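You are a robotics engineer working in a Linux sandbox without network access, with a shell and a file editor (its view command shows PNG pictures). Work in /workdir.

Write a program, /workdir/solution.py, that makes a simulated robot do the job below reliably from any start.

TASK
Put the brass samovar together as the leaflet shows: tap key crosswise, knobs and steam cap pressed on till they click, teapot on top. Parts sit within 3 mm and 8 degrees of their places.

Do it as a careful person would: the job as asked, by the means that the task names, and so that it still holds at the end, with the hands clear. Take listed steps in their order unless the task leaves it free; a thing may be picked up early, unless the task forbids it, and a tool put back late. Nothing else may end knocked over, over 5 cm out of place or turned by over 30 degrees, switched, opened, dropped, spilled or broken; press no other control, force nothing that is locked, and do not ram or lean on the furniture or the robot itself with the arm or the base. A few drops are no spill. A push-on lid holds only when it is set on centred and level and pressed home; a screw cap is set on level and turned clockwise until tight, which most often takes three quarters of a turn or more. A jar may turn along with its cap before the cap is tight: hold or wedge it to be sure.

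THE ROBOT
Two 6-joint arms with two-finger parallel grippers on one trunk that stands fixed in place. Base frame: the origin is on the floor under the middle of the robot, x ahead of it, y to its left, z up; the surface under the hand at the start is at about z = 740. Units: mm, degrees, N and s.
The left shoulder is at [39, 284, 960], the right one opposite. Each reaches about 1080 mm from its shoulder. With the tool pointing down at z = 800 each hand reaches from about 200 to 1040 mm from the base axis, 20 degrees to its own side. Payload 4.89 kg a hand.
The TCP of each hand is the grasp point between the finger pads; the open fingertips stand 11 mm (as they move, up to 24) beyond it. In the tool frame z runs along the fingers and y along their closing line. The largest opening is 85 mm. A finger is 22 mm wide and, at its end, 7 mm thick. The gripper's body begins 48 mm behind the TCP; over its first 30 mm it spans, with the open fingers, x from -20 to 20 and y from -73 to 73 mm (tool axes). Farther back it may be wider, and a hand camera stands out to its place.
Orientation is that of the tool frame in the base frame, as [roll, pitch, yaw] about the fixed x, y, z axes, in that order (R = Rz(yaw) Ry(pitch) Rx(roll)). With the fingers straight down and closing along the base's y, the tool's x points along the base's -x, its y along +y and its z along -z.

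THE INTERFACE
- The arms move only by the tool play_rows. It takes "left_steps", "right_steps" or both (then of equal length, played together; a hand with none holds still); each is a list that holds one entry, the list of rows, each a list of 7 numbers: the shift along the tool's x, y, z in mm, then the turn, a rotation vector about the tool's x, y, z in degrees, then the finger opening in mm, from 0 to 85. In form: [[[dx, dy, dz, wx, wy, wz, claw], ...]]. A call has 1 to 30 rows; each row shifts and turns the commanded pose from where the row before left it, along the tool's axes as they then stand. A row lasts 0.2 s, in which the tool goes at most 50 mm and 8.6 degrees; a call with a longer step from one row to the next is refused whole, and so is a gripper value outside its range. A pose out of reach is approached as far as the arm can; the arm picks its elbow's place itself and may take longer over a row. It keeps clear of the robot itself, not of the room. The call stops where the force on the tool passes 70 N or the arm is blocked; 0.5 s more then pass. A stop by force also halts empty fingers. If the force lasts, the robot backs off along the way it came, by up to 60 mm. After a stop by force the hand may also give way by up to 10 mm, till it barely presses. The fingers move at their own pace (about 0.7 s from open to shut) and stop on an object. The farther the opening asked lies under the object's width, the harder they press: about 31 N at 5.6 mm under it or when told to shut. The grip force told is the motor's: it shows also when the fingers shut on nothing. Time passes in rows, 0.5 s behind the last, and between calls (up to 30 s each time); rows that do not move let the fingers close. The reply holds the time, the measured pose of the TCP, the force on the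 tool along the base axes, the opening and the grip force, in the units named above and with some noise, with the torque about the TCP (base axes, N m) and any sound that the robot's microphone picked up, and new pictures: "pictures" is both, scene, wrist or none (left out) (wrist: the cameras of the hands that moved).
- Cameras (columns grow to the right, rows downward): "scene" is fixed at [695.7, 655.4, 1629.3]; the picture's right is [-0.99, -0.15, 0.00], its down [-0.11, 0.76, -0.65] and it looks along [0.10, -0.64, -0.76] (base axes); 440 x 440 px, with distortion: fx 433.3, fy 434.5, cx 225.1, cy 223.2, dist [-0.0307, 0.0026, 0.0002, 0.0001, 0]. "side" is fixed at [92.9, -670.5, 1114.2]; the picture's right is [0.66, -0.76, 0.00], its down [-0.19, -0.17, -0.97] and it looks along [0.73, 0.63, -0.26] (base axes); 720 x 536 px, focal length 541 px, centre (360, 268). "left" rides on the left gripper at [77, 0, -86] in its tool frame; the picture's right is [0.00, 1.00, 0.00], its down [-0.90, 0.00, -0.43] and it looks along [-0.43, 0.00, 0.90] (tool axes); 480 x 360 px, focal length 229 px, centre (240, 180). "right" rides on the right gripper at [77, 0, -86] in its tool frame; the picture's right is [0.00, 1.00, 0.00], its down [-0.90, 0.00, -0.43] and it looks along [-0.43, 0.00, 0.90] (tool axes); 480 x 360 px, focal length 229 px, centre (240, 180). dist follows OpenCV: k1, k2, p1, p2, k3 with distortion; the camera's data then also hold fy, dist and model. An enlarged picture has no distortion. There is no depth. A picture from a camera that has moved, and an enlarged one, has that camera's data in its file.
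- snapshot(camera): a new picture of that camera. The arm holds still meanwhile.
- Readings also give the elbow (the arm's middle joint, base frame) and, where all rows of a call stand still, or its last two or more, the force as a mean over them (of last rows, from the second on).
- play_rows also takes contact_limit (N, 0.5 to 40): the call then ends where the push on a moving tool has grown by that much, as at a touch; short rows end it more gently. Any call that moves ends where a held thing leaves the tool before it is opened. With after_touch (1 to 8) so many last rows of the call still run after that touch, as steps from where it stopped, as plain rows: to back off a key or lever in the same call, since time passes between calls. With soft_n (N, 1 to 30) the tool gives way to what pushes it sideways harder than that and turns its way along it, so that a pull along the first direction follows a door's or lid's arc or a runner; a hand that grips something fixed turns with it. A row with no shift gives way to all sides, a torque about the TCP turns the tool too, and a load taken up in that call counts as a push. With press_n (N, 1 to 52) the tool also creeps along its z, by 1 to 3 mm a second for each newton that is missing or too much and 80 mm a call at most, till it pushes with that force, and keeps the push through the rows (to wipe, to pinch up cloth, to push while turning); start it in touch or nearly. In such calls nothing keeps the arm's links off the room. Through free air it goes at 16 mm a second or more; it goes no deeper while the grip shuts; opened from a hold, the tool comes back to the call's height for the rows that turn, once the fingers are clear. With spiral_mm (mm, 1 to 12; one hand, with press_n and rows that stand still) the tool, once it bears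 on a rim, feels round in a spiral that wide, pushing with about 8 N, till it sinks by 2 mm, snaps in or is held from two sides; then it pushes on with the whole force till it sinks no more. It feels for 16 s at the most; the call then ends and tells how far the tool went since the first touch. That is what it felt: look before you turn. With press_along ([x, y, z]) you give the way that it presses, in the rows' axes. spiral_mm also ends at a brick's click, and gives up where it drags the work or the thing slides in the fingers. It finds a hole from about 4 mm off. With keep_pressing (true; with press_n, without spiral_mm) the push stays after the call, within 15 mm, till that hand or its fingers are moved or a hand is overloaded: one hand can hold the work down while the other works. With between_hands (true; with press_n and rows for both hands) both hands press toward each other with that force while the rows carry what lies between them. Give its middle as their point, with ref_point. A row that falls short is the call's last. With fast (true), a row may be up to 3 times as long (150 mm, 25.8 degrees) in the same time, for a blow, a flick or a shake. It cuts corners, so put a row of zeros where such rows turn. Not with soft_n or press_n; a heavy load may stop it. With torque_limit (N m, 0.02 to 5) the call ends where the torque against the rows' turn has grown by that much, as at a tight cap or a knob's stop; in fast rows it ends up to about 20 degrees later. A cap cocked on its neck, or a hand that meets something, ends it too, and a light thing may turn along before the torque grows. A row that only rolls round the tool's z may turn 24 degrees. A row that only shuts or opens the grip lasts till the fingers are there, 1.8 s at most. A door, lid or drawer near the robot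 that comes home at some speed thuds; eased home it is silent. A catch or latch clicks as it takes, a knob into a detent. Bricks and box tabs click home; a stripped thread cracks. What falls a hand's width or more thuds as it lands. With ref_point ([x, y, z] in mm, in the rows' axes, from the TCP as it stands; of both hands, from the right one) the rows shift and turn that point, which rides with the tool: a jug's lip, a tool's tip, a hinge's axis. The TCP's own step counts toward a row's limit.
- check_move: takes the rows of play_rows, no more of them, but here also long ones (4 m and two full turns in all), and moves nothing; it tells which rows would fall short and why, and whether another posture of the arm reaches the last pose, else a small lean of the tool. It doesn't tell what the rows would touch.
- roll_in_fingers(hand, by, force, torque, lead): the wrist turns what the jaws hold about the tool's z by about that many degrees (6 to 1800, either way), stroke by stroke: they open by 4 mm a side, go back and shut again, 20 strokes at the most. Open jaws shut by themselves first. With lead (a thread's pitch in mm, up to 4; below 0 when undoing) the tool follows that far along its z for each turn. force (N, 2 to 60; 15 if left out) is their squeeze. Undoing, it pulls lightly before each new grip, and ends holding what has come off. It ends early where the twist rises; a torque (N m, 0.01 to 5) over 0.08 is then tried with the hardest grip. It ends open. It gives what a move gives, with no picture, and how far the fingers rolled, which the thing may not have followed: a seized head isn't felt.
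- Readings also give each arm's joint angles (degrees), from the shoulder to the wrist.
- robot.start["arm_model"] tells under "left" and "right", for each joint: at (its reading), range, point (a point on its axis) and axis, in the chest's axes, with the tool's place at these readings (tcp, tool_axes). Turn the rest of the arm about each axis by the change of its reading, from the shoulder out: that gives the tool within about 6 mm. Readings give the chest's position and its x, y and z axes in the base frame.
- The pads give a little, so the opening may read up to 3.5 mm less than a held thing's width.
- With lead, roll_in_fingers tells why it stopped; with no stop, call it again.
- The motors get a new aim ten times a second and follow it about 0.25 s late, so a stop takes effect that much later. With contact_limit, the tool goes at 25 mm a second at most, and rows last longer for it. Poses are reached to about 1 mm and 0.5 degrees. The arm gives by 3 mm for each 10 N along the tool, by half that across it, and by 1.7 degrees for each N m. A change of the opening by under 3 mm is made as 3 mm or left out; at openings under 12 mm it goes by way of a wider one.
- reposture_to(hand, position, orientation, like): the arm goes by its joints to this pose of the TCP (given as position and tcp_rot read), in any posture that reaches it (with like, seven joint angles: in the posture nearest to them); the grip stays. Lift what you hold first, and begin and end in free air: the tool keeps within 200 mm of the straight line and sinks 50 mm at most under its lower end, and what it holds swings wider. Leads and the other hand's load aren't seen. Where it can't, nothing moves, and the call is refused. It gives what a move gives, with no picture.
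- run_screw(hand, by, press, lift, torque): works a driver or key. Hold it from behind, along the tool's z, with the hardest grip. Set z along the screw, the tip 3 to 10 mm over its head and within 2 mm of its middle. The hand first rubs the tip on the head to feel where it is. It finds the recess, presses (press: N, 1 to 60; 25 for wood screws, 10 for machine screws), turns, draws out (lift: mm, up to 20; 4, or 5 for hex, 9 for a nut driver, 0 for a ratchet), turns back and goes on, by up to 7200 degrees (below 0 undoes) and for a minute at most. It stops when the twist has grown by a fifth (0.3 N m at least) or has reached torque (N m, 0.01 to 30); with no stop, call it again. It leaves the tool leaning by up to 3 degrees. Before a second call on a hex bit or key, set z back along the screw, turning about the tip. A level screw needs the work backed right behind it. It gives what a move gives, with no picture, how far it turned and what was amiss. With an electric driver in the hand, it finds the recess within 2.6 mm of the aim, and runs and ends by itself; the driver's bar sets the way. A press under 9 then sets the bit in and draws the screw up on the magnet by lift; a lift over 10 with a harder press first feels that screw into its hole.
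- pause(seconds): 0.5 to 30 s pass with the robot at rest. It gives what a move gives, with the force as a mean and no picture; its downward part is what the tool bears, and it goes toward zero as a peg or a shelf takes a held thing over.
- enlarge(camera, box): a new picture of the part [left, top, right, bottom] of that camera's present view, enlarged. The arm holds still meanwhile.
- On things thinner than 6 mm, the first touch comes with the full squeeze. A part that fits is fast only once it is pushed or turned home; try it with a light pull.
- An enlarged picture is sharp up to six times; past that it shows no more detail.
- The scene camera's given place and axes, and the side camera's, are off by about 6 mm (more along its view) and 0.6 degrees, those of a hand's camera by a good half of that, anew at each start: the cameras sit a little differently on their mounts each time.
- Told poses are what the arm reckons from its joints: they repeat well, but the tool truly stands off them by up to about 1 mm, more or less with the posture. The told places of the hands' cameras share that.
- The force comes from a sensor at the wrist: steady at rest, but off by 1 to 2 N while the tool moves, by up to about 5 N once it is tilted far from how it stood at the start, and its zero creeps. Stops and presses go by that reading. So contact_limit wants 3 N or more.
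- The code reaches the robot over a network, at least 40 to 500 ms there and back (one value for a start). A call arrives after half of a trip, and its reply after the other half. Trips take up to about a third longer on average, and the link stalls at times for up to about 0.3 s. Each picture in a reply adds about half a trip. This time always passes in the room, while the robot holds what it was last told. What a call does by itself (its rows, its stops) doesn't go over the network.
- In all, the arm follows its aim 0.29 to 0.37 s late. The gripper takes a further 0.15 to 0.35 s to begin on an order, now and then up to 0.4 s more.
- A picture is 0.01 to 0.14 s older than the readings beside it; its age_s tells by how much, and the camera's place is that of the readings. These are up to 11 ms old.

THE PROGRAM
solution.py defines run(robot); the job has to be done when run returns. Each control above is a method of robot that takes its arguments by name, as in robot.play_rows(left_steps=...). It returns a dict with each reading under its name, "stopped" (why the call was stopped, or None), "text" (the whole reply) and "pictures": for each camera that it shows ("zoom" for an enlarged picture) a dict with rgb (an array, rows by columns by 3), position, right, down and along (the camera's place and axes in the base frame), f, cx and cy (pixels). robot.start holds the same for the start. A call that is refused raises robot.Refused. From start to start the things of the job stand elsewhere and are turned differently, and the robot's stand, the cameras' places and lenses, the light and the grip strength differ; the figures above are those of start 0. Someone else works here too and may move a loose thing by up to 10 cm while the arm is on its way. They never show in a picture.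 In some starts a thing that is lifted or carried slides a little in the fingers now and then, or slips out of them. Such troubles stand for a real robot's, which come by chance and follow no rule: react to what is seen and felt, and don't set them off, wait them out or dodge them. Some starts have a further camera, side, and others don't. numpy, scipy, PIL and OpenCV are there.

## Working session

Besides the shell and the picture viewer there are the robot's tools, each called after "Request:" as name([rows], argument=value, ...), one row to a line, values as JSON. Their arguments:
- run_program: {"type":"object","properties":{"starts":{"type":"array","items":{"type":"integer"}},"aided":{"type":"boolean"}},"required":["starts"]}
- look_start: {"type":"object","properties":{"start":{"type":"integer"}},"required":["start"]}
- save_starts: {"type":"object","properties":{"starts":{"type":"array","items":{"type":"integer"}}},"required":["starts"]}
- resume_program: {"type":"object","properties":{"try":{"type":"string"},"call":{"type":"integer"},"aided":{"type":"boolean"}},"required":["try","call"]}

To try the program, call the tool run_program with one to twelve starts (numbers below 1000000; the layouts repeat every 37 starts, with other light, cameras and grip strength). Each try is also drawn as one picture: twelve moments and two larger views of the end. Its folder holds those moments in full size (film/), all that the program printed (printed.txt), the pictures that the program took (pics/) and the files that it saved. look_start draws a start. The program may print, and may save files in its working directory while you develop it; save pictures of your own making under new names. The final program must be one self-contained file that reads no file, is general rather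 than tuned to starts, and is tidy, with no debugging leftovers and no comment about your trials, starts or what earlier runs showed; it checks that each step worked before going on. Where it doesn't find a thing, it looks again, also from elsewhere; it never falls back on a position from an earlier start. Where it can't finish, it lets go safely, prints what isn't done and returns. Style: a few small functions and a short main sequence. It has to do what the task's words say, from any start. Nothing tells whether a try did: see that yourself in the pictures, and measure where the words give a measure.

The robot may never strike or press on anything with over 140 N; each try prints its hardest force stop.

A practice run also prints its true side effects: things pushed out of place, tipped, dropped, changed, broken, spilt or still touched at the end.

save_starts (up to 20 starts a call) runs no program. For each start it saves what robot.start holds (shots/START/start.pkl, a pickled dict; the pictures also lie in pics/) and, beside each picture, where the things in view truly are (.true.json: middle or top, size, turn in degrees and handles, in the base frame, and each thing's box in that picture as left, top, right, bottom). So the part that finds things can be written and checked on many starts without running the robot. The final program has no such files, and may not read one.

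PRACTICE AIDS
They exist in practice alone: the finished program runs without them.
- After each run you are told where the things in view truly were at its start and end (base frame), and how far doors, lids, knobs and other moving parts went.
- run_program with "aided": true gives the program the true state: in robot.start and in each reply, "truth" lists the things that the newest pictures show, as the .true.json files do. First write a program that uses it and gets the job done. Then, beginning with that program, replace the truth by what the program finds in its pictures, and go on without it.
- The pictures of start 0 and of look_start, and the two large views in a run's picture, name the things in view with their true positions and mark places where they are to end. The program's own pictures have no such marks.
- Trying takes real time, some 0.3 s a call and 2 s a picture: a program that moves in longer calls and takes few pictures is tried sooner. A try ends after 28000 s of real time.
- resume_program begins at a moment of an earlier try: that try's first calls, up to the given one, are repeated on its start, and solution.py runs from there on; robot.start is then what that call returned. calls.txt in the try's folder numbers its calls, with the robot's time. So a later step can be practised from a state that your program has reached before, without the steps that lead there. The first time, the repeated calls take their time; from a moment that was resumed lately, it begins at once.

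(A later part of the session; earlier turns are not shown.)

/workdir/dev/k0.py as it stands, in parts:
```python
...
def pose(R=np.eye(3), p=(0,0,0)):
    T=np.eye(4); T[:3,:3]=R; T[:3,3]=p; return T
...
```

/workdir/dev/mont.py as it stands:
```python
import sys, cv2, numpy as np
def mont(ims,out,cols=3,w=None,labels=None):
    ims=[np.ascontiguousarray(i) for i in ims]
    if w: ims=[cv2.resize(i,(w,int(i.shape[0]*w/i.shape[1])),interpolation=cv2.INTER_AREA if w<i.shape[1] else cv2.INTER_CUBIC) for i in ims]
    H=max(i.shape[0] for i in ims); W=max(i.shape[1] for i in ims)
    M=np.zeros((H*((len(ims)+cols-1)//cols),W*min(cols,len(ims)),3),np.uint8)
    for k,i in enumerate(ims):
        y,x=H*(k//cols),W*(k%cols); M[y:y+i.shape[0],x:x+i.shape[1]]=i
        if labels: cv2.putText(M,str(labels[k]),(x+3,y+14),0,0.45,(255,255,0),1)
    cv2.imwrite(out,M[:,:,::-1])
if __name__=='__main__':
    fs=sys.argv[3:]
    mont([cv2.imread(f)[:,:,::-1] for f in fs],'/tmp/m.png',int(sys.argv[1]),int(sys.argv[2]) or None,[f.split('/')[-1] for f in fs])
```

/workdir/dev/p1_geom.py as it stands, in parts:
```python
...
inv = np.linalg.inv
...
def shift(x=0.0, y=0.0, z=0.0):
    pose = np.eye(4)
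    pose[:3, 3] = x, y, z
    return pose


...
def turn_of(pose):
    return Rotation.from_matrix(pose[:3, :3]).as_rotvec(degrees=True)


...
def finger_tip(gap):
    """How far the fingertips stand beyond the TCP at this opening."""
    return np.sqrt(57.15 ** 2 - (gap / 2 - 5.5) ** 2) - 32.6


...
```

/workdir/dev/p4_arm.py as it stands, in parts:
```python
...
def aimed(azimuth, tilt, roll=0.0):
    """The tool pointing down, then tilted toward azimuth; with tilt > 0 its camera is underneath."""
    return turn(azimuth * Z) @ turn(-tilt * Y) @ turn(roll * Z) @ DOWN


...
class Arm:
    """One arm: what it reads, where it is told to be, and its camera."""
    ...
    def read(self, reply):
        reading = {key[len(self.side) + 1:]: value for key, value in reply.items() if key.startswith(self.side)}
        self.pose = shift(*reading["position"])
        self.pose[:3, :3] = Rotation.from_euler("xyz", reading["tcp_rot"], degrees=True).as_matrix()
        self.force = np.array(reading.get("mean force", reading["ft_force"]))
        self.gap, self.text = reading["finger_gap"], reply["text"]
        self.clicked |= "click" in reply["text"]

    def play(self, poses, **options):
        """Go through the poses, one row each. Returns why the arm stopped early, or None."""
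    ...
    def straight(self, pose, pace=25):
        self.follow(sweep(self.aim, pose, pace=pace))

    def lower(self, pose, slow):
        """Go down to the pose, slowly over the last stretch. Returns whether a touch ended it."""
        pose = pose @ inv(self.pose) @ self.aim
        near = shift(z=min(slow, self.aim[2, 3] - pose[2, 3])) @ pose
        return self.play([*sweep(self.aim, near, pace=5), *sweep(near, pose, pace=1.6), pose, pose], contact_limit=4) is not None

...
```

```bash
cd /workdir; grep -v blob runs/010_start0/dbg.txt | cut -c1-190 | sed 's/STOP stopped in row/STOP/; s/(.* hand): the force on the tool.*//' | head -220
```

```text
   44 #47 PLAN grate right w 12 SEAT az30 tilt10 q6 -7 sp37 -> az20 tilt10 q6 -4 sp44 0.1s
   49 #49   look table grate sup 0.66 0.66 d [ 0.4  0.6 -0.5] [0. 0. 0.] at [832.6  65.5 739.5] 
   55 #51     play guarded z 775.6 to go [ 0.4 -0.6  0.3] F [-0.1  0.4  0.1] gap 26.0  
   62 #55   look hand  grate sup 0.63 0.63 d [-0.1  0.5 -0.1] [-0.2  0.1  0.1] at [870.5 -50.3 812.7] 
   62 #56   look seat  stand sup 0.70 0.70 d [-1.3  1.4 -0.5] [-0. -0.  0.] at [869.5 -50.2 739.7] 
   70 #58     play guarded z 805.7 to go [  0.2  -0.6 -10.1] F [-0.3  0.2  1. ] gap 12.0 STOP 26 
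   74 #61   look put   grate sup 0.65 0.65 d [ 0.4 -0.2 -0.4] [-0.   0.1  0. ] at [869.8 -50.4 769.3] 
   74 #61 PLAN tap key left w 35 ('rest', array([800. , 219.8, 740. ]), 1) az-32 tilt20 q6 -17 sp23 -> az-0 tilt20 q6 5 sp60 0.3s
   85 #64   look table tap key sup 0.73 0.74 d [-1.   1.6  0.9] [ 0.  -0.  -0.3] at [961.7  39.1 740.7] 
   92 #66     play guarded z 787.0 to go [ 1.7 -0.5 -0.3] F [ 0.3  0.2 -0.1] gap 49.1  
   98 #70   look hand  tap key sup 0.73 0.73 d [ 0.5 -0.1 -0.4] [-0.3  0.   0.4] at [800.  220.  757.8] 
  103 #72     play guarded z 787.1 to go [ -1.6  -0.  -10.9] F [0.  0.3 0.9] gap 34.8 STOP 10 
  107 #74 PLAN urn left w 44.8 SEAT az-98 tilt20 q6 -105 sp34 -> az-0 tilt20 q6 23 sp29 0.1s
  112 #76   look table urn sup 0.77 0.77 d [-0.7  0.8 -0.2] [-0. -0.  0.] at [905.1 300.6 740.5] 
  118 #78     play guarded z 902.7 to go [ 0.6  0.  -0.2] F [ 1.2 -1.2  0.3] gap 59.5  
  128 #82   look hand  urn sup 0.78 0.78 d [-0.3 -0.5  0.2] [-0.2  0.1  0.1] at [869.3 -50.3 818. ] 
  128 #83   look seat  stand sup 0.71 0.71 d [ 1.1 -0.1  0. ] [-0. -0. -0.] at [870.5 -50.3 740.2] 
  135 #85     play guarded z 944.1 to go [  0.2   0.7 -11.1] F [ 0.4  1.1 -5.2] gap 46.0 STOP 22 
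  139 #88   look put   urn sup 0.78 0.78 d [ 0.5 -0.1  0.8] [0.1 0.  0.2] at [871.1 -50.2 782. ] 
  139 #88 PLAN tap key left w 35 SEAT az-0 tilt10 q6 5 sp59 -> az0 tilt10 q6 25 sp48 0.0s
  144 #90   look table tap key sup 0.76 0.76 d [0.5 0.6 0.6] [-0. -0. -0.] at [800.5 220.4 740.6] 
  150 #92     play guarded z 788.2 to go [ 1.2 -0.2  0.3] F [-0.   0.9  0.2] gap 48.9  
  157 #96   look hand  tap key sup 0.70 0.70 d [ 0.4  0.1 -0.5] [ 0.5 -0.  -0.2] at [779.6 -50.1 858.4] 
  157 #97   look seat  urn sup 0.77 0.77 d [ 0.9 -0.1  0.4] [ 0.  0. -0.] at [871.9 -50.4 781.5] 
  165 #99     play guarded z 868.4 to go [ 0.5 -0.3 -9.2] F [-0.3  0.5  0.1] gap 34.8 STOP 21 
  169 #102   look put   tap key sup 0.71 0.72 d [-0.3  0.4 -0.4] [-0.1 -0.4 -0.2] at [781.5 -50.3 821.4] 
  169 #102 PLAN lid right w 56.8 SEAT az90 tilt10 q6 90 sp25 -> az-20 tilt10 q6 -143 sp29 0.2s
  179 #105   look table lid sup 0.72 0.71 d [-3.   2.1  0.1] [-0.   0.   0.2] at [ 942.5 -239.2  739.4] 
  186 #107     play guarded z 772.5 to go [-0.5  0.2 -1.6] F [-0.4  0.3  0. ] gap 71.2  
  200 #112   look hand  lid sup 0.68 0.68 d [-0.3 -0.5 -0.1] [-0.  -0.4 -0.1] at [872.1 -49.6 964.2] 
  200 #113   look seat  urn sup 0.84 0.85 d [-1.8  0.4  0.1] [-0.  -0.  -0.1] at [870.2 -50.  781.3] 
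  211 #116     play guarded z 937.8 to go [ 0.4 -0.1 -8.3] F [0.3 0.1 1.9] gap 55.9 STOP 5 
  215 #119   look put   lid sup 0.68 0.68 d [-0.9  0.  -1.4] [-0.2  0.3 -0.1] at [869.2 -50.  904.9] 
  215 #119 PLAN left knob right w 21.8 ('rest', array([ 692.1, -166.7,  750.9]), 0) az52 tilt10 q6 -43 sp53 -> az-60 tilt10 q6 72 sp58 2.3s
  223 #121   look table left knob sup 0.65 0.65 d [-2.   0.9  0.1] [ 0. -0.  0.] at [ 801.7 -163.1  751. ] 
  229 #123     play guarded z 770.5 to go [-0.7 -0.4  0.1] F [0.2 0.3 0.2] gap 35.6  
  238 #127   look hand  left knob sup 0.68 0.68 d [ 0.2 -0.  -0.2] [-0.  -0.  -0.2] at [ 691.9 -165.6  767.7] 
  242 #129     play guarded z 770.2 to go [-0.4 -1.2 -8.6] F [ 0.9 -0.3  1.2] gap 22.1 STOP 9 
  246 #131 PLAN left knob right w 21.8 SEAT az120 tilt40 q6 49 sp43 -> az40 tilt50 q6 -24 sp49 0.1s
  250 #133   look table left knob sup 0.71 0.71 d [ 2.8  1.4 -0.3] [ 0.   0.  -0.7] at [ 695.1 -165.2  750.6] 
  256 #135     play guarded z 767.5 to go [ 0.  -0.4 -0. ] F [-1.5  0.8 -0.7] gap 36.4  
  266 #139   look hand  left knob sup 0.76 0.76 d [ 0.2 -0.1 -0.2] [ 0.1  0.2 -0.1] at [869.3 -97.5 943.8] 
  266 #140   look seat  lid sup 0.64 0.64 d [ 0.5 -0.2 -1.7] [-0.   0.   1.5] at [869.8 -50.2 904.5] 
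  272 #142     play guarded z 947.1 to go [ -0.1  -0.6 -11.5] F [-0.1  1.2  0.9] gap 22.1 STOP 15 
  273 #143     play  z 947.2 to go [ 0.  -0.1 -0.1] F [-0.3  1.1  0.4] gap 22.1  
  275 #144     play  z 947.1 to go [ 0.1 -0.  -1.2] F [-0.2  1.3  2.2] gap 22.1  
  277 #145     play  z 947.0 to go [ 0.2  0.  -2.3] F [-0.3  1.3  4. ] gap 22.1  
  278 #146     play  z 946.9 to go [ 0.5  0.1 -3.4] F [-0.3  1.3  7. ] gap 22.1  
  280 #147     play  z 946.8 to go [ 0.5  0.3 -4.5] F [-0.3  1.3  8.9] gap 22.1  
  282 #148     play  z 946.8 to go [ 0.1  0.1 -5.7] F [-1.9  1.1 10.8] gap 22.1  
  283 #149     play  z 946.7 to go [ 0.2  0.2 -6.8] F [-0.4  1.4 12.5] gap 22.1  
  285 #150     play  z 946.5 to go [ 0.2  0.5 -7.8] F [-0.2  1.3 14.3] gap 22.1  
  287 #151     play  z 946.4 to go [ 0.4 -0.  -8.9] F [-0.1  0.6 15.9] gap 21.6  
  288 #152     play  z 946.2 to go [ 0.1  0.1 -9.9] F [-1.9  0.8 17.6] gap 21.6  
  290 #153     play  z 945.2 to go [  0.2   0.3 -10.1] F [-0.8  1.9 17.7] gap 21.6  
  292 #154     play  z 945.1 to go [  0.2   0.6 -11.2] F [-0.3  1.8 19.2] gap 22.1  
  293 #155     play  z 944.4 to go [  0.1  -0.1 -11.7] F [ 0.1  1.2 21. ] gap 21.6  
  295 #156     play  z 943.6 to go [  0.2   0.3 -12.1] F [ 0.1  1.5 21.7] gap 21.6  
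  297 #157     play  z 942.8 to go [  0.3   0.  -12.5] F [ 0.5  1.  22.6] gap 21.6  
  298 #158     play  z 942.3 to go [  0.4   0.7 -13.2] F [ 0.   1.2 23.2] gap 21.6  
  300 #159     play  z 941.5 to go [  0.5  -0.1 -13.6] F [ 0.5  0.8 23.3] gap 21.6  
  301 #160     play  z 941.7 to go [ 0.3 -0.4 -4. ] F [-0.1  2.3  8.4] gap 21.6  
  306 #163   look put   left knob sup 0.83 0.83 d [-0.2 -0.6  0.3] [ 0.1 -0.3 -0. ] at [871.  -98.8 914.8] 
  306 #163 PLAN right knob right w 21.8 SEAT az-176 tilt30 q6 -2 sp44 -> az-38 tilt60 q6 55 sp18 0.4s
  311 #165   look table right knob sup 0.74 0.74 d [-1.4  0.9 -0.2] [-0.   0.   0.1] at [ 730.1 -268.7  750.5] 
  318 #167     play guarded z 768.1 to go [ 1.3 -1.5  0.2] F [-0.6 -1.   0.8] gap 35.6  
  326 #171   look hand  right knob sup 0.81 0.81 d [ 0.2  0.5 -0.6] [-0.1 -0.3  0.1] at [868.2  -1.  944.1] 
  326 #172   look seat  lid sup 0.61 0.62 d [-0.2 -0.5 -1.3] [-0.   0.   0.6] at [869.6 -50.7 904.8] 
  332 #174     play guarded z 943.6 to go [  0.2  -0.6 -11.1] F [ 2.2 -1.   4.2] gap 22.1 STOP 15 
  334 #175     play  z 943.7 to go [-0.1  0.1 -0.1] F [ 2.4 -1.1  3.6] gap 22.1  
  335 #176     play  z 943.6 to go [ 0.1 -0.  -1.2] F [ 2.6 -1.2  5.5] gap 22.1  
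  337 #177     play  z 943.5 to go [ 0.3  0.3 -2.3] F [ 2.6 -0.5  7.3] gap 22.1  
  339 #178     play  z 943.5 to go [ 0.4  0.2 -3.5] F [ 2.8 -1.3  9.1] gap 22.1  
  340 #179     play  z 943.4 to go [ 0.5  0.1 -4.6] F [ 2.4 -1.  12.4] gap 22.1  
  342 #180     play  z 943.4 to go [ 0.2 -0.1 -5.8] F [ 1.9 -1.5 14.3] gap 22.1  
  344 #181     play  z 943.3 to go [ 0.4  0.2 -6.9] F [ 3.3 -0.  15.8] gap 22.1  
  346 #182     play  z 943.2 to go [ 0.4 -0.  -8. ] F [ 2.2 -1.2 17.8] gap 22.1  
  347 #183     play  z 943.2 to go [ 0.2  0.  -9.2] F [ 1.7 -0.7 19.3] gap 22.1  
  349 #184     play  z 943.0 to go [  0.5  -0.5 -10.2] F [ 3.2 -1.  20.9] gap 22.1  
  350 #185     play  z 941.4 to go [ 0.5 -0.2 -9.8] F [ 4.3 -0.3 21.1] gap 22.1  
  352 #186     play  z 941.1 to go [  0.7  -0.  -10.7] F [ 4.6  0.2 22.3] gap 22.1  
  354 #187     play  z 940.0 to go [  0.5  -0.2 -10.8] F [ 1.6 -0.7 22.7] gap 22.1  
  356 #188     play  z 939.3 to go [  0.7  -0.  -11.3] F [ 4.1 -0.2 22.8] gap 22.1  
  357 #189     play  z 937.9 to go [  0.8  -0.5 -11.1] F [ 2.4 -1.1 22.8] gap 22.1  
  359 #190     play  z 938.1 to go [ 0.7 -0.  -3.4] F [ 3.1 -1.2 10.6] gap 22.1  
  363 #193   look put   right knob sup 0.82 0.82 d [-0.8  0.4  0. ] [-0.2 -0.1  0. ] at [867.   -2.4 914.9] 
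  363 #193 PLAN steam cap right w 16.9 ('rest', array([699.8, -40. , 740. ]), 1) az-43 tilt60 q6 -106 sp14 -> az-10 tilt30 q6 33 sp53 5.7s
  378 #196   look table steam cap sup 0.69 0.69 d [-1.   0.7 -0.2] [-0.  -0.   0.1] at [677.4 -54.  748.2] 
  384 #198     play guarded z 764.5 to go [ 1.6  0.9 -1.1] F [ 2.4 -0.9  3.4] gap 31.2  
  395 #202   look hand  steam cap sup 0.67 0.67 d [ 0.1  0.5 -0.4] [ 0.2  0.2 -0.3] at [699.9 -39.4 758.5] 
  400 #204     play guarded z 770.3 to go [-0.4  0.  -9.6] F [1.  0.2 1.9] gap 16.9 STOP 10 
  404 #206 PLAN steam cap right w 16.9 SEAT az70 tilt20 q6 -54 sp58 -> az22 tilt20 q6 -7 sp36 0.1s
  408 #208   look table steam cap sup 0.78 0.78 d [ 0.5 -0.6 -0.2] [ 0. -0. -0.] at [700.4 -40.6 739.8] 
  414 #210     play guarded z 770.3 to go [-0.4 -0.6  0.8] F [-0.5  0.9 -0.1] gap 31.2  
  421 #214   look hand  steam cap sup 0.73 0.73 d [-0.1  0.3  0.2] [ 0.1 -0.1 -0. ] at [918.8 -47.4 943. ] 
  421 #215   look seat  lid sup 0.70 0.70 d [-0.3  0.2 -1.8] [-0.   0.   0.1] at [869.3 -50.5 904.4] 
  428 #217     play guarded z 946.7 to go [ -1.1  -0.6 -10.7] F [0.3 0.6 1.3] gap 16.9 STOP 16 
  429 #218     play  z 946.7 to go [0. 0. 0.] F [0.2 0.7 0.7] gap 16.9  
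  431 #219     play  z 946.6 to go [ 0.1  0.  -1.1] F [0.3 0.7 2.5] gap 16.9  
  432 #220     play  z 946.6 to go [ 0.3  0.  -2.3] F [0.3 0.7 4.5] gap 16.9  
  434 #221     play  z 946.5 to go [ 0.4  0.1 -3.4] F [0.4 0.7 7.6] gap 16.9  
  436 #222     play  z 946.6 to go [ 0.4  0.2 -4.7] F [0.4 0.7 9.4] gap 16.9  
  437 #223     play  z 946.6 to go [ 0.5  0.2 -5.9] F [ 0.6  0.8 11.1] gap 16.9  
  439 #224     play  z 946.5 to go [ 0.5  0.2 -7. ] F [ 0.6  0.8 12.6] gap 16.9  
  441 #225     play  z 946.5 to go [ 0.6  0.2 -8.2] F [ 0.6  0.7 14.2] gap 16.9  
  442 #226     play  z 946.5 to go [ 0.6  0.1 -9.4] F [ 0.4  0.7 15.7] gap 16.9  
  444 #227     play  z 946.4 to go [  0.6   0.2 -10.5] F [ 0.2  0.6 17. ] gap 16.9  
  446 #228     play  z 946.3 to go [  0.5   0.1 -11.6] F [ 0.1  0.6 18.2] gap 16.9  
  447 #229     play  z 945.3 to go [  0.1  -0.  -11.8] F [ 0.1  0.5 19. ] gap 16.4  
  449 #230     play  z 944.8 to go [  0.6  -0.3 -12.5] F [ 0.6  0.7 20.1] gap 16.9  
  451 #231     play  z 944.4 to go [  0.2  -0.3 -13.3] F [ 0.2  0.5 20.4] gap 16.9  
  452 #232     play  z 943.3 to go [ -0.1  -0.4 -13.4] F [ 0.4  0.7 21.7] gap 16.9  
  454 #233     play  z 942.3 to go [  0.2   0.2 -13.6] F [ 0.6 -0.2 20.9] gap 16.9  
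  456 #234     play  z 940.9 to go [  0.6  -0.1 -13.4] F [ 0.5  0.4 22. ] gap 16.9  
  457 #235     play  z 940.9 to go [ 0.5 -0.1 -4.7] F [-0.   0.5  9.6] gap 16.9  
  462 #238   look put   steam cap sup 0.85 0.85 d [-0.3 -0.1  0.9] [ 0.  -0.4  0. ] at [917.  -48.7 915.2] 
  462 #238 PLAN crown right w 74 SEAT az30 tilt10 q6 -37 sp61 -> az20 tilt10 q6 -4 sp31 0.1s
  466 #240   look table crown sup 0.65 0.65 d [-0.8  0.3  0.4] [-0.  0.  0.] at [ 788.7 -355.6  739.9] 
  473 #242     play guarded z 775.5 to go [ 1.3  0.5 -1.5] F [0.3 0.5 0.5] gap 84.8  
  481 #246   look hand  crown sup 0.62 0.62 d [ 0.2  0.9 -0.1] [-0. -0. -0.] at [869.4 -49.1 967.3] 
  481 #247   look seat  urn sup 0.69 0.69 d [-0.2 -1.3 -0.5] [-0.   0.   2.2] at [869.9 -50.3 780.6] 
  488 #249     play guarded z 970.8 to go [  0.7   0.1 -12.8] F [0.1 0.3 0.8] gap 72.8 STOP 18 
  490 #250     play  z 970.8 to go [0.  0.1 0. ] F [0.1 0.5 0.9] gap 72.8  
  491 #251     play  z 970.7 to go [ 0.1  0.  -1.1] F [0.  0.7 2.9] gap 72.8  
  493 #252     play  z 970.7 to go [ 0.   0.  -2.3] F [0.  0.7 4.9] gap 72.8  
  495 #253     play  z 970.7 to go [-0.   0.1 -3.5] F [-0.1  0.7  6.5] gap 72.8  
  496 #254     play  z 970.6 to go [-0.1  0.1 -4.6] F [-0.4  0.7  9.6] gap 72.8  
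  498 #255     play  z 970.6 to go [-0.2  0.1 -5.8] F [-0.6  0.5 11.2] gap 72.8  
  499 #256     play  z 970.7 to go [-0.2  0.1 -1.7] F [-0.2  0.5  5.2] gap 72.8  
  504 #259   look put   crown sup 0.66 0.66 d [-0.3  0.1  1.8] [ 0.1 -0.1  0. ] at [869.6 -50.2 934.7] 
  504 #259 PLAN teapot right w 77 SEAT az80 tilt20 q6 87 sp34 -> az-38 tilt20 q6 -123 sp28 0.1s
  510 #261   look table teapot sup 0.49 0.49 d [-0.2 -0.3 -0.2] [-0.   0.  -0.1] at [ 948.4 -400.9  740.2] 
  516 #263     play guarded z 776.4 to go [ 0.3 -0.4 -0.7] F [-0.8  0.8 -0. ] gap 84.8  
  530 #268   look hand  teapot sup 0.49 0.49 d [-1.   0.   0.2] [-0.1 -2.1  0.3] at [868.  -48.9 983.4] 
  530 #269   look seat  crown out of sight
  530 #269 Traceback (most recent call last):
  File "solution.py", line 1161, in run
    try: _run(Spy(robot))
         ~~~~^^^^^^^^^^^^
  File "solution.py", line 1087, in run
    fitter.mount(part)
    ~~~~~~~~~~~~^^^^^^
  File "solution.py", line 1073, in mount
    self.move(part, part.base.pose @ part.seat)
    ~~~~~~~~~^^^^^^^^^^^^^^^^^^^^^^^^^^^^^^^^^^
  File "solution.py", line 1062, in move
    clicked = self.put(arm, part, held, None if goal is seat else goal)
  File "solution.py", line 1040, in put
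    held, target = self.aim_part(arm, part, held, goal)
                   ~~~~~~~~~~~~~^^^^^^^^^^^^^^^^^^^^^^^
  File "solution.py", line 1028, in aim_part
    seen = self.measure(arm, base, base.pose, IN_SEAT, others=[(part.solids, carried)])
  File "solution.py", line 1113, in measure
    found = _measure(self, arm, part, pose, spread, frame, others, **k); return found
  File "solution.py", line 998, in measure
    (found, support), (far, better) = (fit([view], part.solids, pose, spread * k, frame, others)
    ^^^^^^^^^^^^^^^^^^^^^^^^^^^^^^^
  File "solution.py", line 998, in <genexpr>
    (found, support), (far, better) = (fit([view], part.solids, pose, spread * k, frame, others)
                                       ~~~^^^^^^^^^^^^^^^^^^^^^^^^^^^^^^^^^^^^^^^^^^^^^^^^^^^^^^
  File "solution.py", line 1108, in fit
    r = _fit(views, solids, pose, spread, frame, others); STATE.setdefault('fits', []).append((views[0], solids, others, r)); return r
  File "solution.py", line 413, in fit
    probes = [Probes(view, solids, pose, others) for view in views]
              ~~~~~~^^^^^^^^^^^^^^^^^^^^^^^^^^^^
  File "solution.py", line 356, in __init__
    raise Trouble("the part is out of sight")
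<run_path>.Trouble: the part is out of sight
```

View /workdir/runs/010_start0/film.png

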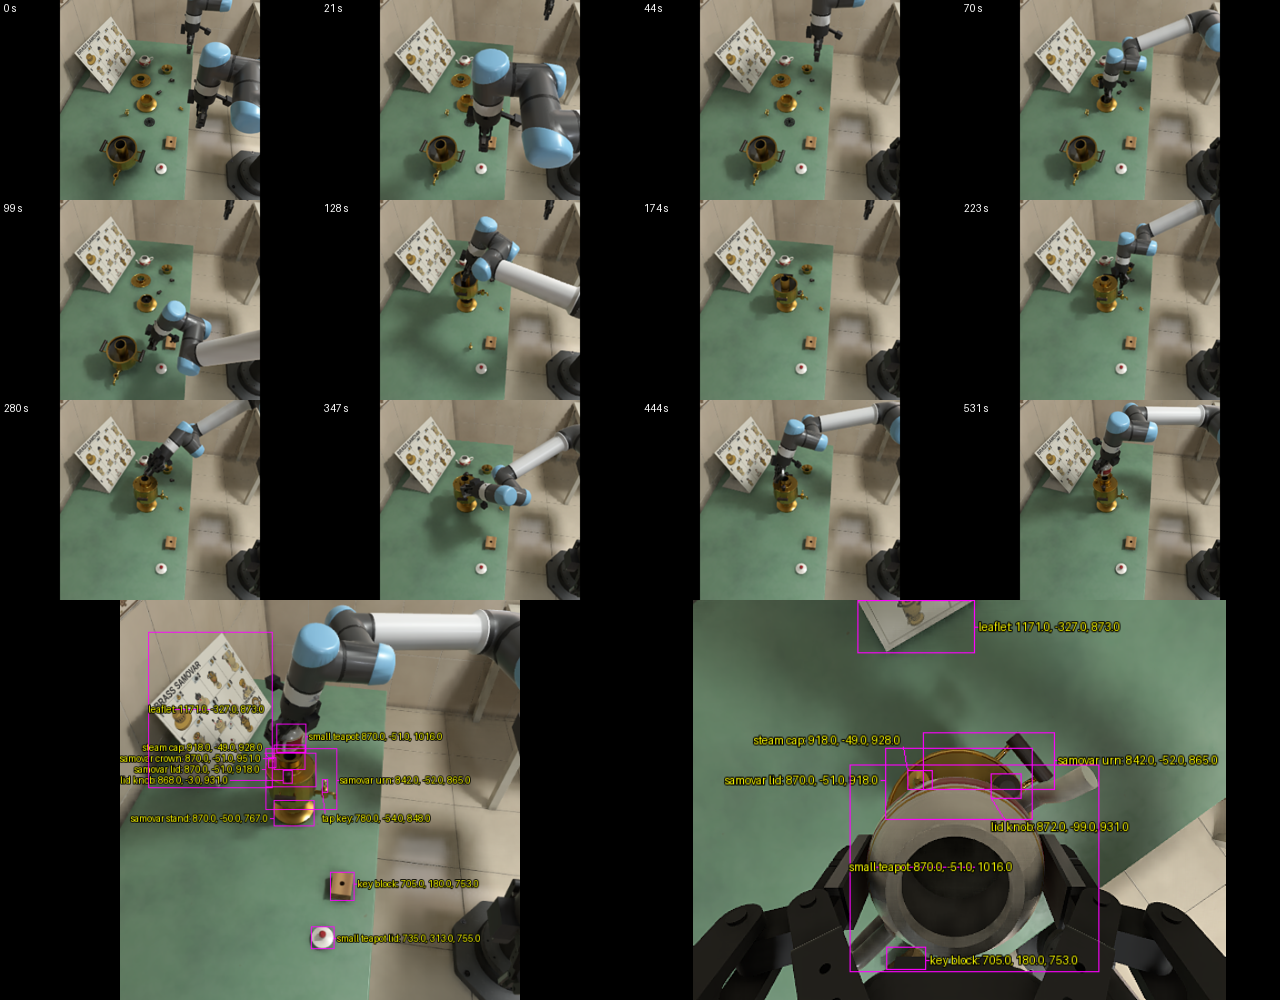

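```bash
cd /workdir; sed -n 140,162p runs/010_start0/calls.txt | cut -c1-220; grep -il click runs/010_start0/* | head; ls runs/00[1-7]*/ | head -80; ls runs/001_start0/pics | head -30
```

```text
140 266.4 s enlarge
141 268.2 s play_rows
142 271.9 s play_rows
143 273.3 s play_rows
144 275.0 s play_rows
145 276.7 s play_rows
146 278.3 s play_rows
147 280.0 s play_rows
148 281.7 s play_rows
149 283.3 s play_rows
150 285.0 s play_rows
151 286.7 s play_rows
152 288.3 s play_rows
153 290.0 s play_rows
154 291.6 s play_rows
155 293.3 s play_rows
156 295.0 s play_rows
157 296.7 s play_rows
158 298.3 s play_rows
159 300.0 s play_rows
160 301.4 s play_rows
161 304.2 s play_rows
162 306.2 s play_rows
runs/010_start0/dbg.txt
runs/010_start0/log.pkl
runs/010_start0/solution.py
runs/001_start0/:
calls.txt
film
film.png
pics
printed.txt
solution.py

runs/003_start0/:
calls.txt
film
film.png
log.pkl
pics
printed.txt
solution.py

runs/004_start0/:
calls.txt
film
film.png
log.pkl
pics
printed.txt
solution.py

runs/005_start0/:
calls.txt
film
film.png
pics
printed.txt
solution.py

runs/006_start14/:
calls.txt
film
film.png
log.pkl
pics
printed.txt
solution.py

runs/006_start19/:
calls.txt
film
film.png
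log.pkl
pics
printed.txt
solution.py

runs/006_start4/:
calls.txt
film
film.png
log.pkl
pics
printed.txt
solution.py

runs/006_start9/:
calls.txt
film
film.png
log.pkl
pics
printed.txt
solution.py

runs/007_start0/:
calls.txt
f009.jpg
f010.jpg
f011.jpg
f012.jpg
f013.jpg
film
film.png
log.pkl
000_left.json
000_left.png
000_right.json
000_right.png
000_scene.json
000_scene.png
000_side.json
000_side.png
001_zoom.json
001_zoom.png
002_zoom.json
002_zoom.png
003_zoom.json
003_zoom.png
004_zoom.json
004_zoom.png
005_zoom.json
005_zoom.png
006_zoom.json
006_zoom.png
007_zoom.json
007_zoom.png
008_zoom.json
008_zoom.png
009_zoom.json
009_zoom.png
010_zoom.json
010_zoom.png
011_zoom.json
011_zoom.pnggrep: runs/010_start0/film: Is a directory
grep: runs/010_start0/pics: Is a directory
```

```bash
cd /workdir; grep -i click runs/010_start0/dbg.txt | cut -c1-400; python dev/mont.py 6 260 runs/001_start0/pics/0*_zoom.png; ls runs/001_start0/pics/*zoom.png | wc -l
```

```text
    clicked = self.put(arm, part, held, None if goal is seat else goal)
12
```

View /tmp/m.png

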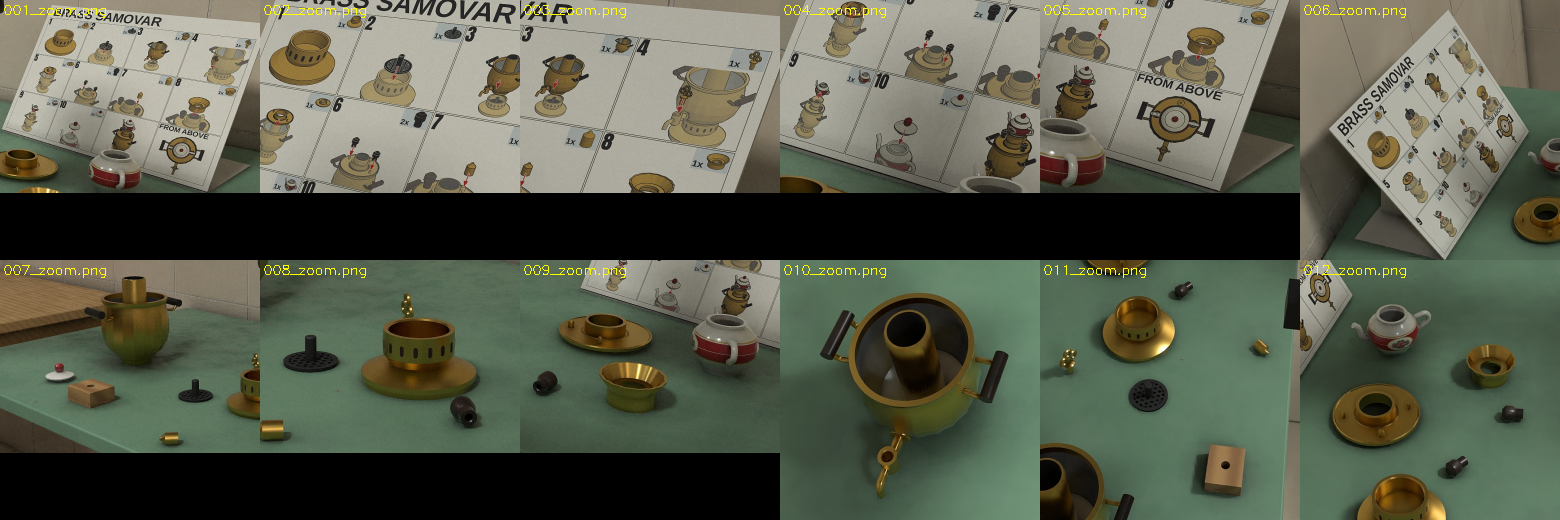

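```bash
cd /workdir; python dev/mont.py 2 760 runs/001_start0/pics/00[2-5]_zoom.png; ls pics | head -50
```

```text
(no output)
```

View /tmp/m.png

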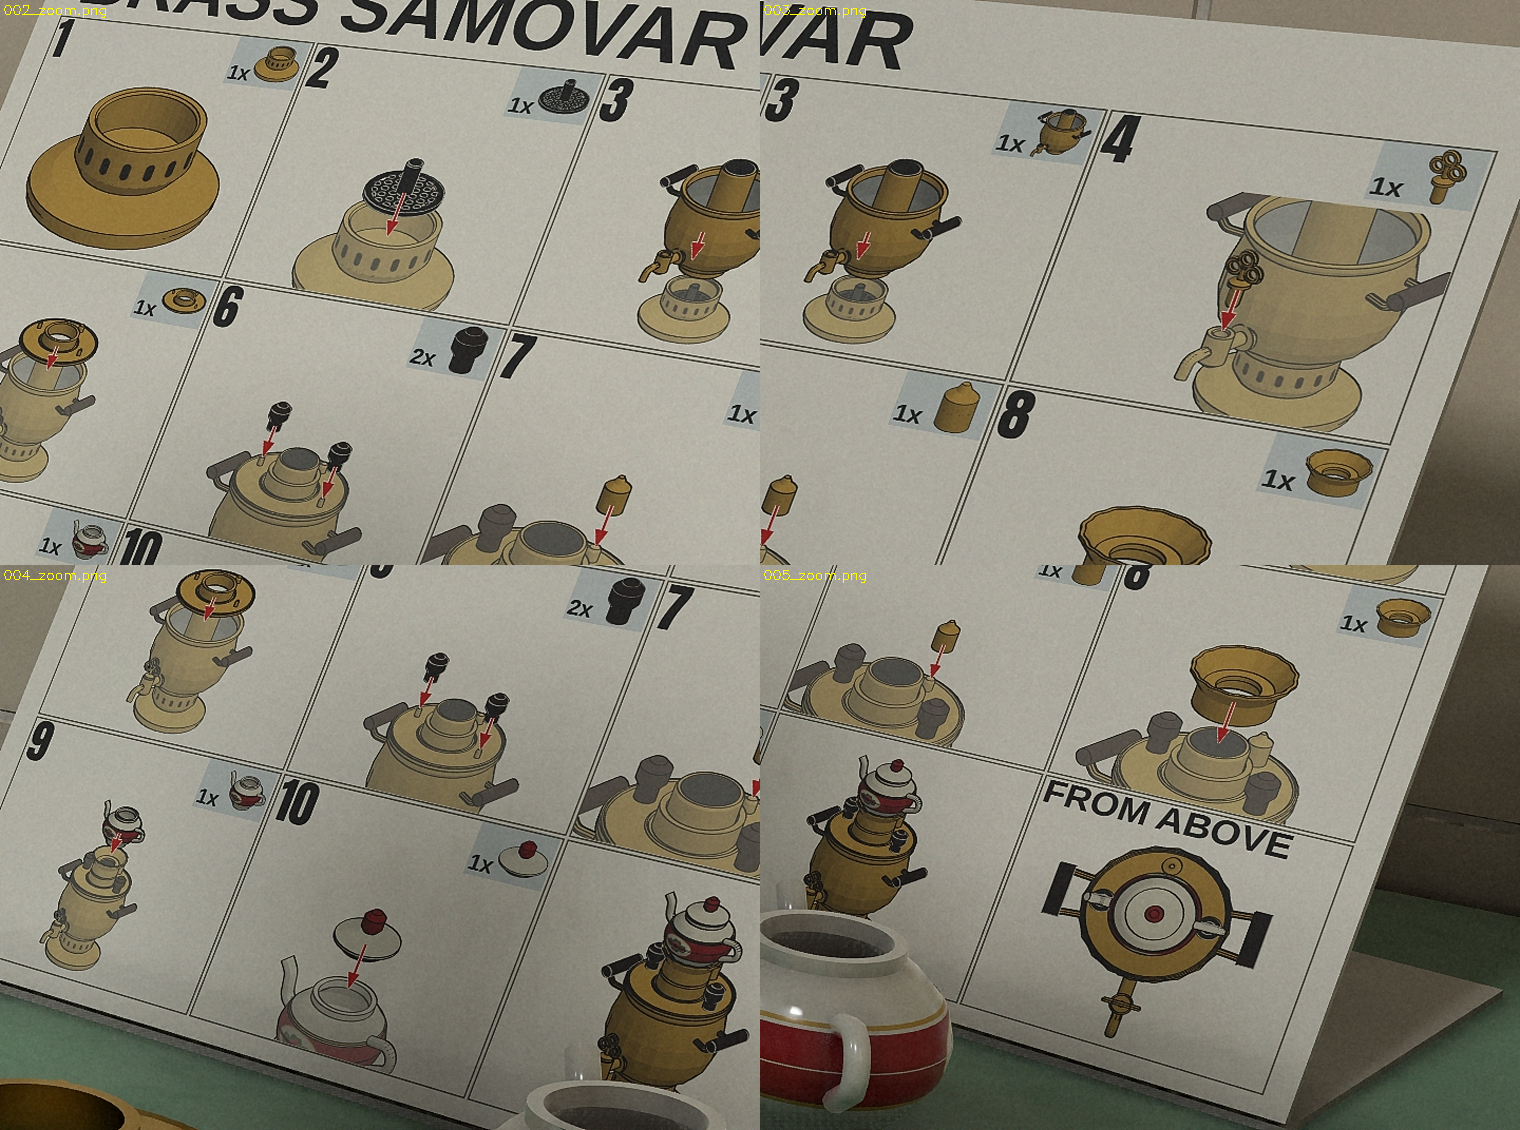

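```bash
cd /workdir/dev; cat > x1.py <<'E'

np.set_printoptions(precision=1, suppress=True, linewidth=200)
def run(robot):
    f = open('dbg.txt', 'w')
    arm = Arm.__new__(Arm); arm.robot, arm.side, arm.clicked = robot, 'right', False
    arm.read(robot.pause(seconds=0.5)); arm.aim, arm.opening = arm.pose, 0.0
    print(arm.text, file=f)
    arm.straight(shift(z=20) @ arm.aim)
    for x, y, top in (917.5, -48.9, 941), (871.5, -98.8, 946.3), (867.5, -2.6, 946.3):
        tool = shift(x, y, top + finger_tip(0)) @ aimed(20, 0)
        arm.straight(shift(z=45) @ tool); arm.straight(shift(z=10) @ tool)
        rest = arm.force
        print(arm.lower(shift(z=-6) @ tool, 99), arm.pose[:3, 3], tool[:3, 3], file=f)
        arm.clicked = False
        for _ in range(40):
            push = arm.force - rest
            if arm.clicked or push[2] > 50 or arm.pose[2, 3] < tool[2, 3] - 5: break
            arm.play([shift(*0.12 * push[:2], -1.5) @ arm.aim] * 4)
            print(arm.pose[:3, 3], turn_of(arm.pose @ inv(tool)), arm.force - rest, [l for l in arm.text.split('\n') if not l.startswith(('left', 'right_', 'chest', 't:'))], file=f)
        print(arm.text, file=f)
        robot.enlarge(camera='side', box=[300, 150, 460, 350])
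        arm.straight(shift(z=45) @ tool, pace=6)
    f.close()
E
cat p1_geom.py p1_parts.py p2_fit.py p3_find.py p4_arm.py x1.py > ../solution.py
```

```text
(no output)
```

Request:
resume_program(try="010_start0", call=238)

```text
start 0: the program ran to its end; ended at 633 s after 97 calls; force stops 0; side effects: none; picture: runs/011_start0/film.png
truly, at the start (base frame, mm): fire grate middle [833.0, 65.0, 755.0], turned 27.0 degrees; samovar urn middle [908.0, 328.0, 824.0], turned 173.0 degrees; tap key middle [961.0, 39.0, 768.0], turned 58.0 degrees; samovar lid middle [943.0, -240.0, 753.0], turned 20.0 degrees; samovar crown middle [789.0, -356.0, 756.0], turned 8.0 degrees; small teapot middle [949.0, -401.0, 773.0], turned -150.0 degrees; small teapot lid middle [735.0, 313.0, 755.0], turned 77.0 degrees; lid knob middle [812.0, -151.0, 751.0], turned -128.0 degrees; lid knob middle [746.0, -268.0, 751.0], turned -176.0 degrees; steam cap middle [668.0, -45.0, 748.0], turned 137.0 degrees; key block middle [705.0, 180.0, 753.0], turned -90.0 degrees; samovar stand middle [870.0, -50.0, 767.0], turned -90.0 degrees
truly, at the end (base frame, mm): fire grate middle [870.0, -51.0, 785.0], turned 17.0 degrees; samovar urn middle [843.0, -50.0, 865.0], turned -88.0 degrees; tap key middle [781.0, -52.0, 848.0], turned 91.0 degrees; samovar lid middle [871.0, -50.0, 918.0], turned -88.0 degrees; samovar crown middle [789.0, -356.0, 756.0], turned 8.0 degrees; small teapot middle [949.0, -401.0, 773.0], turned -150.0 degrees; small teapot lid middle [735.0, 313.0, 755.0], turned 77.0 degrees; lid knob middle [873.0, -98.0, 931.0], turned -152.0 degrees; lid knob middle [870.0, -2.0, 931.0], turned 142.0 degrees; steam cap middle [919.0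, -49.0, 928.0], turned 129.0 degrees; samovar stand middle [870.0, -50.0, 767.0], turned -90.0 degrees; key block middle [705.0, 180.0, 753.0], turned -90.0 degrees; leaflet middle [1171.0, -327.0, 873.0], turned -99.0 degrees
```

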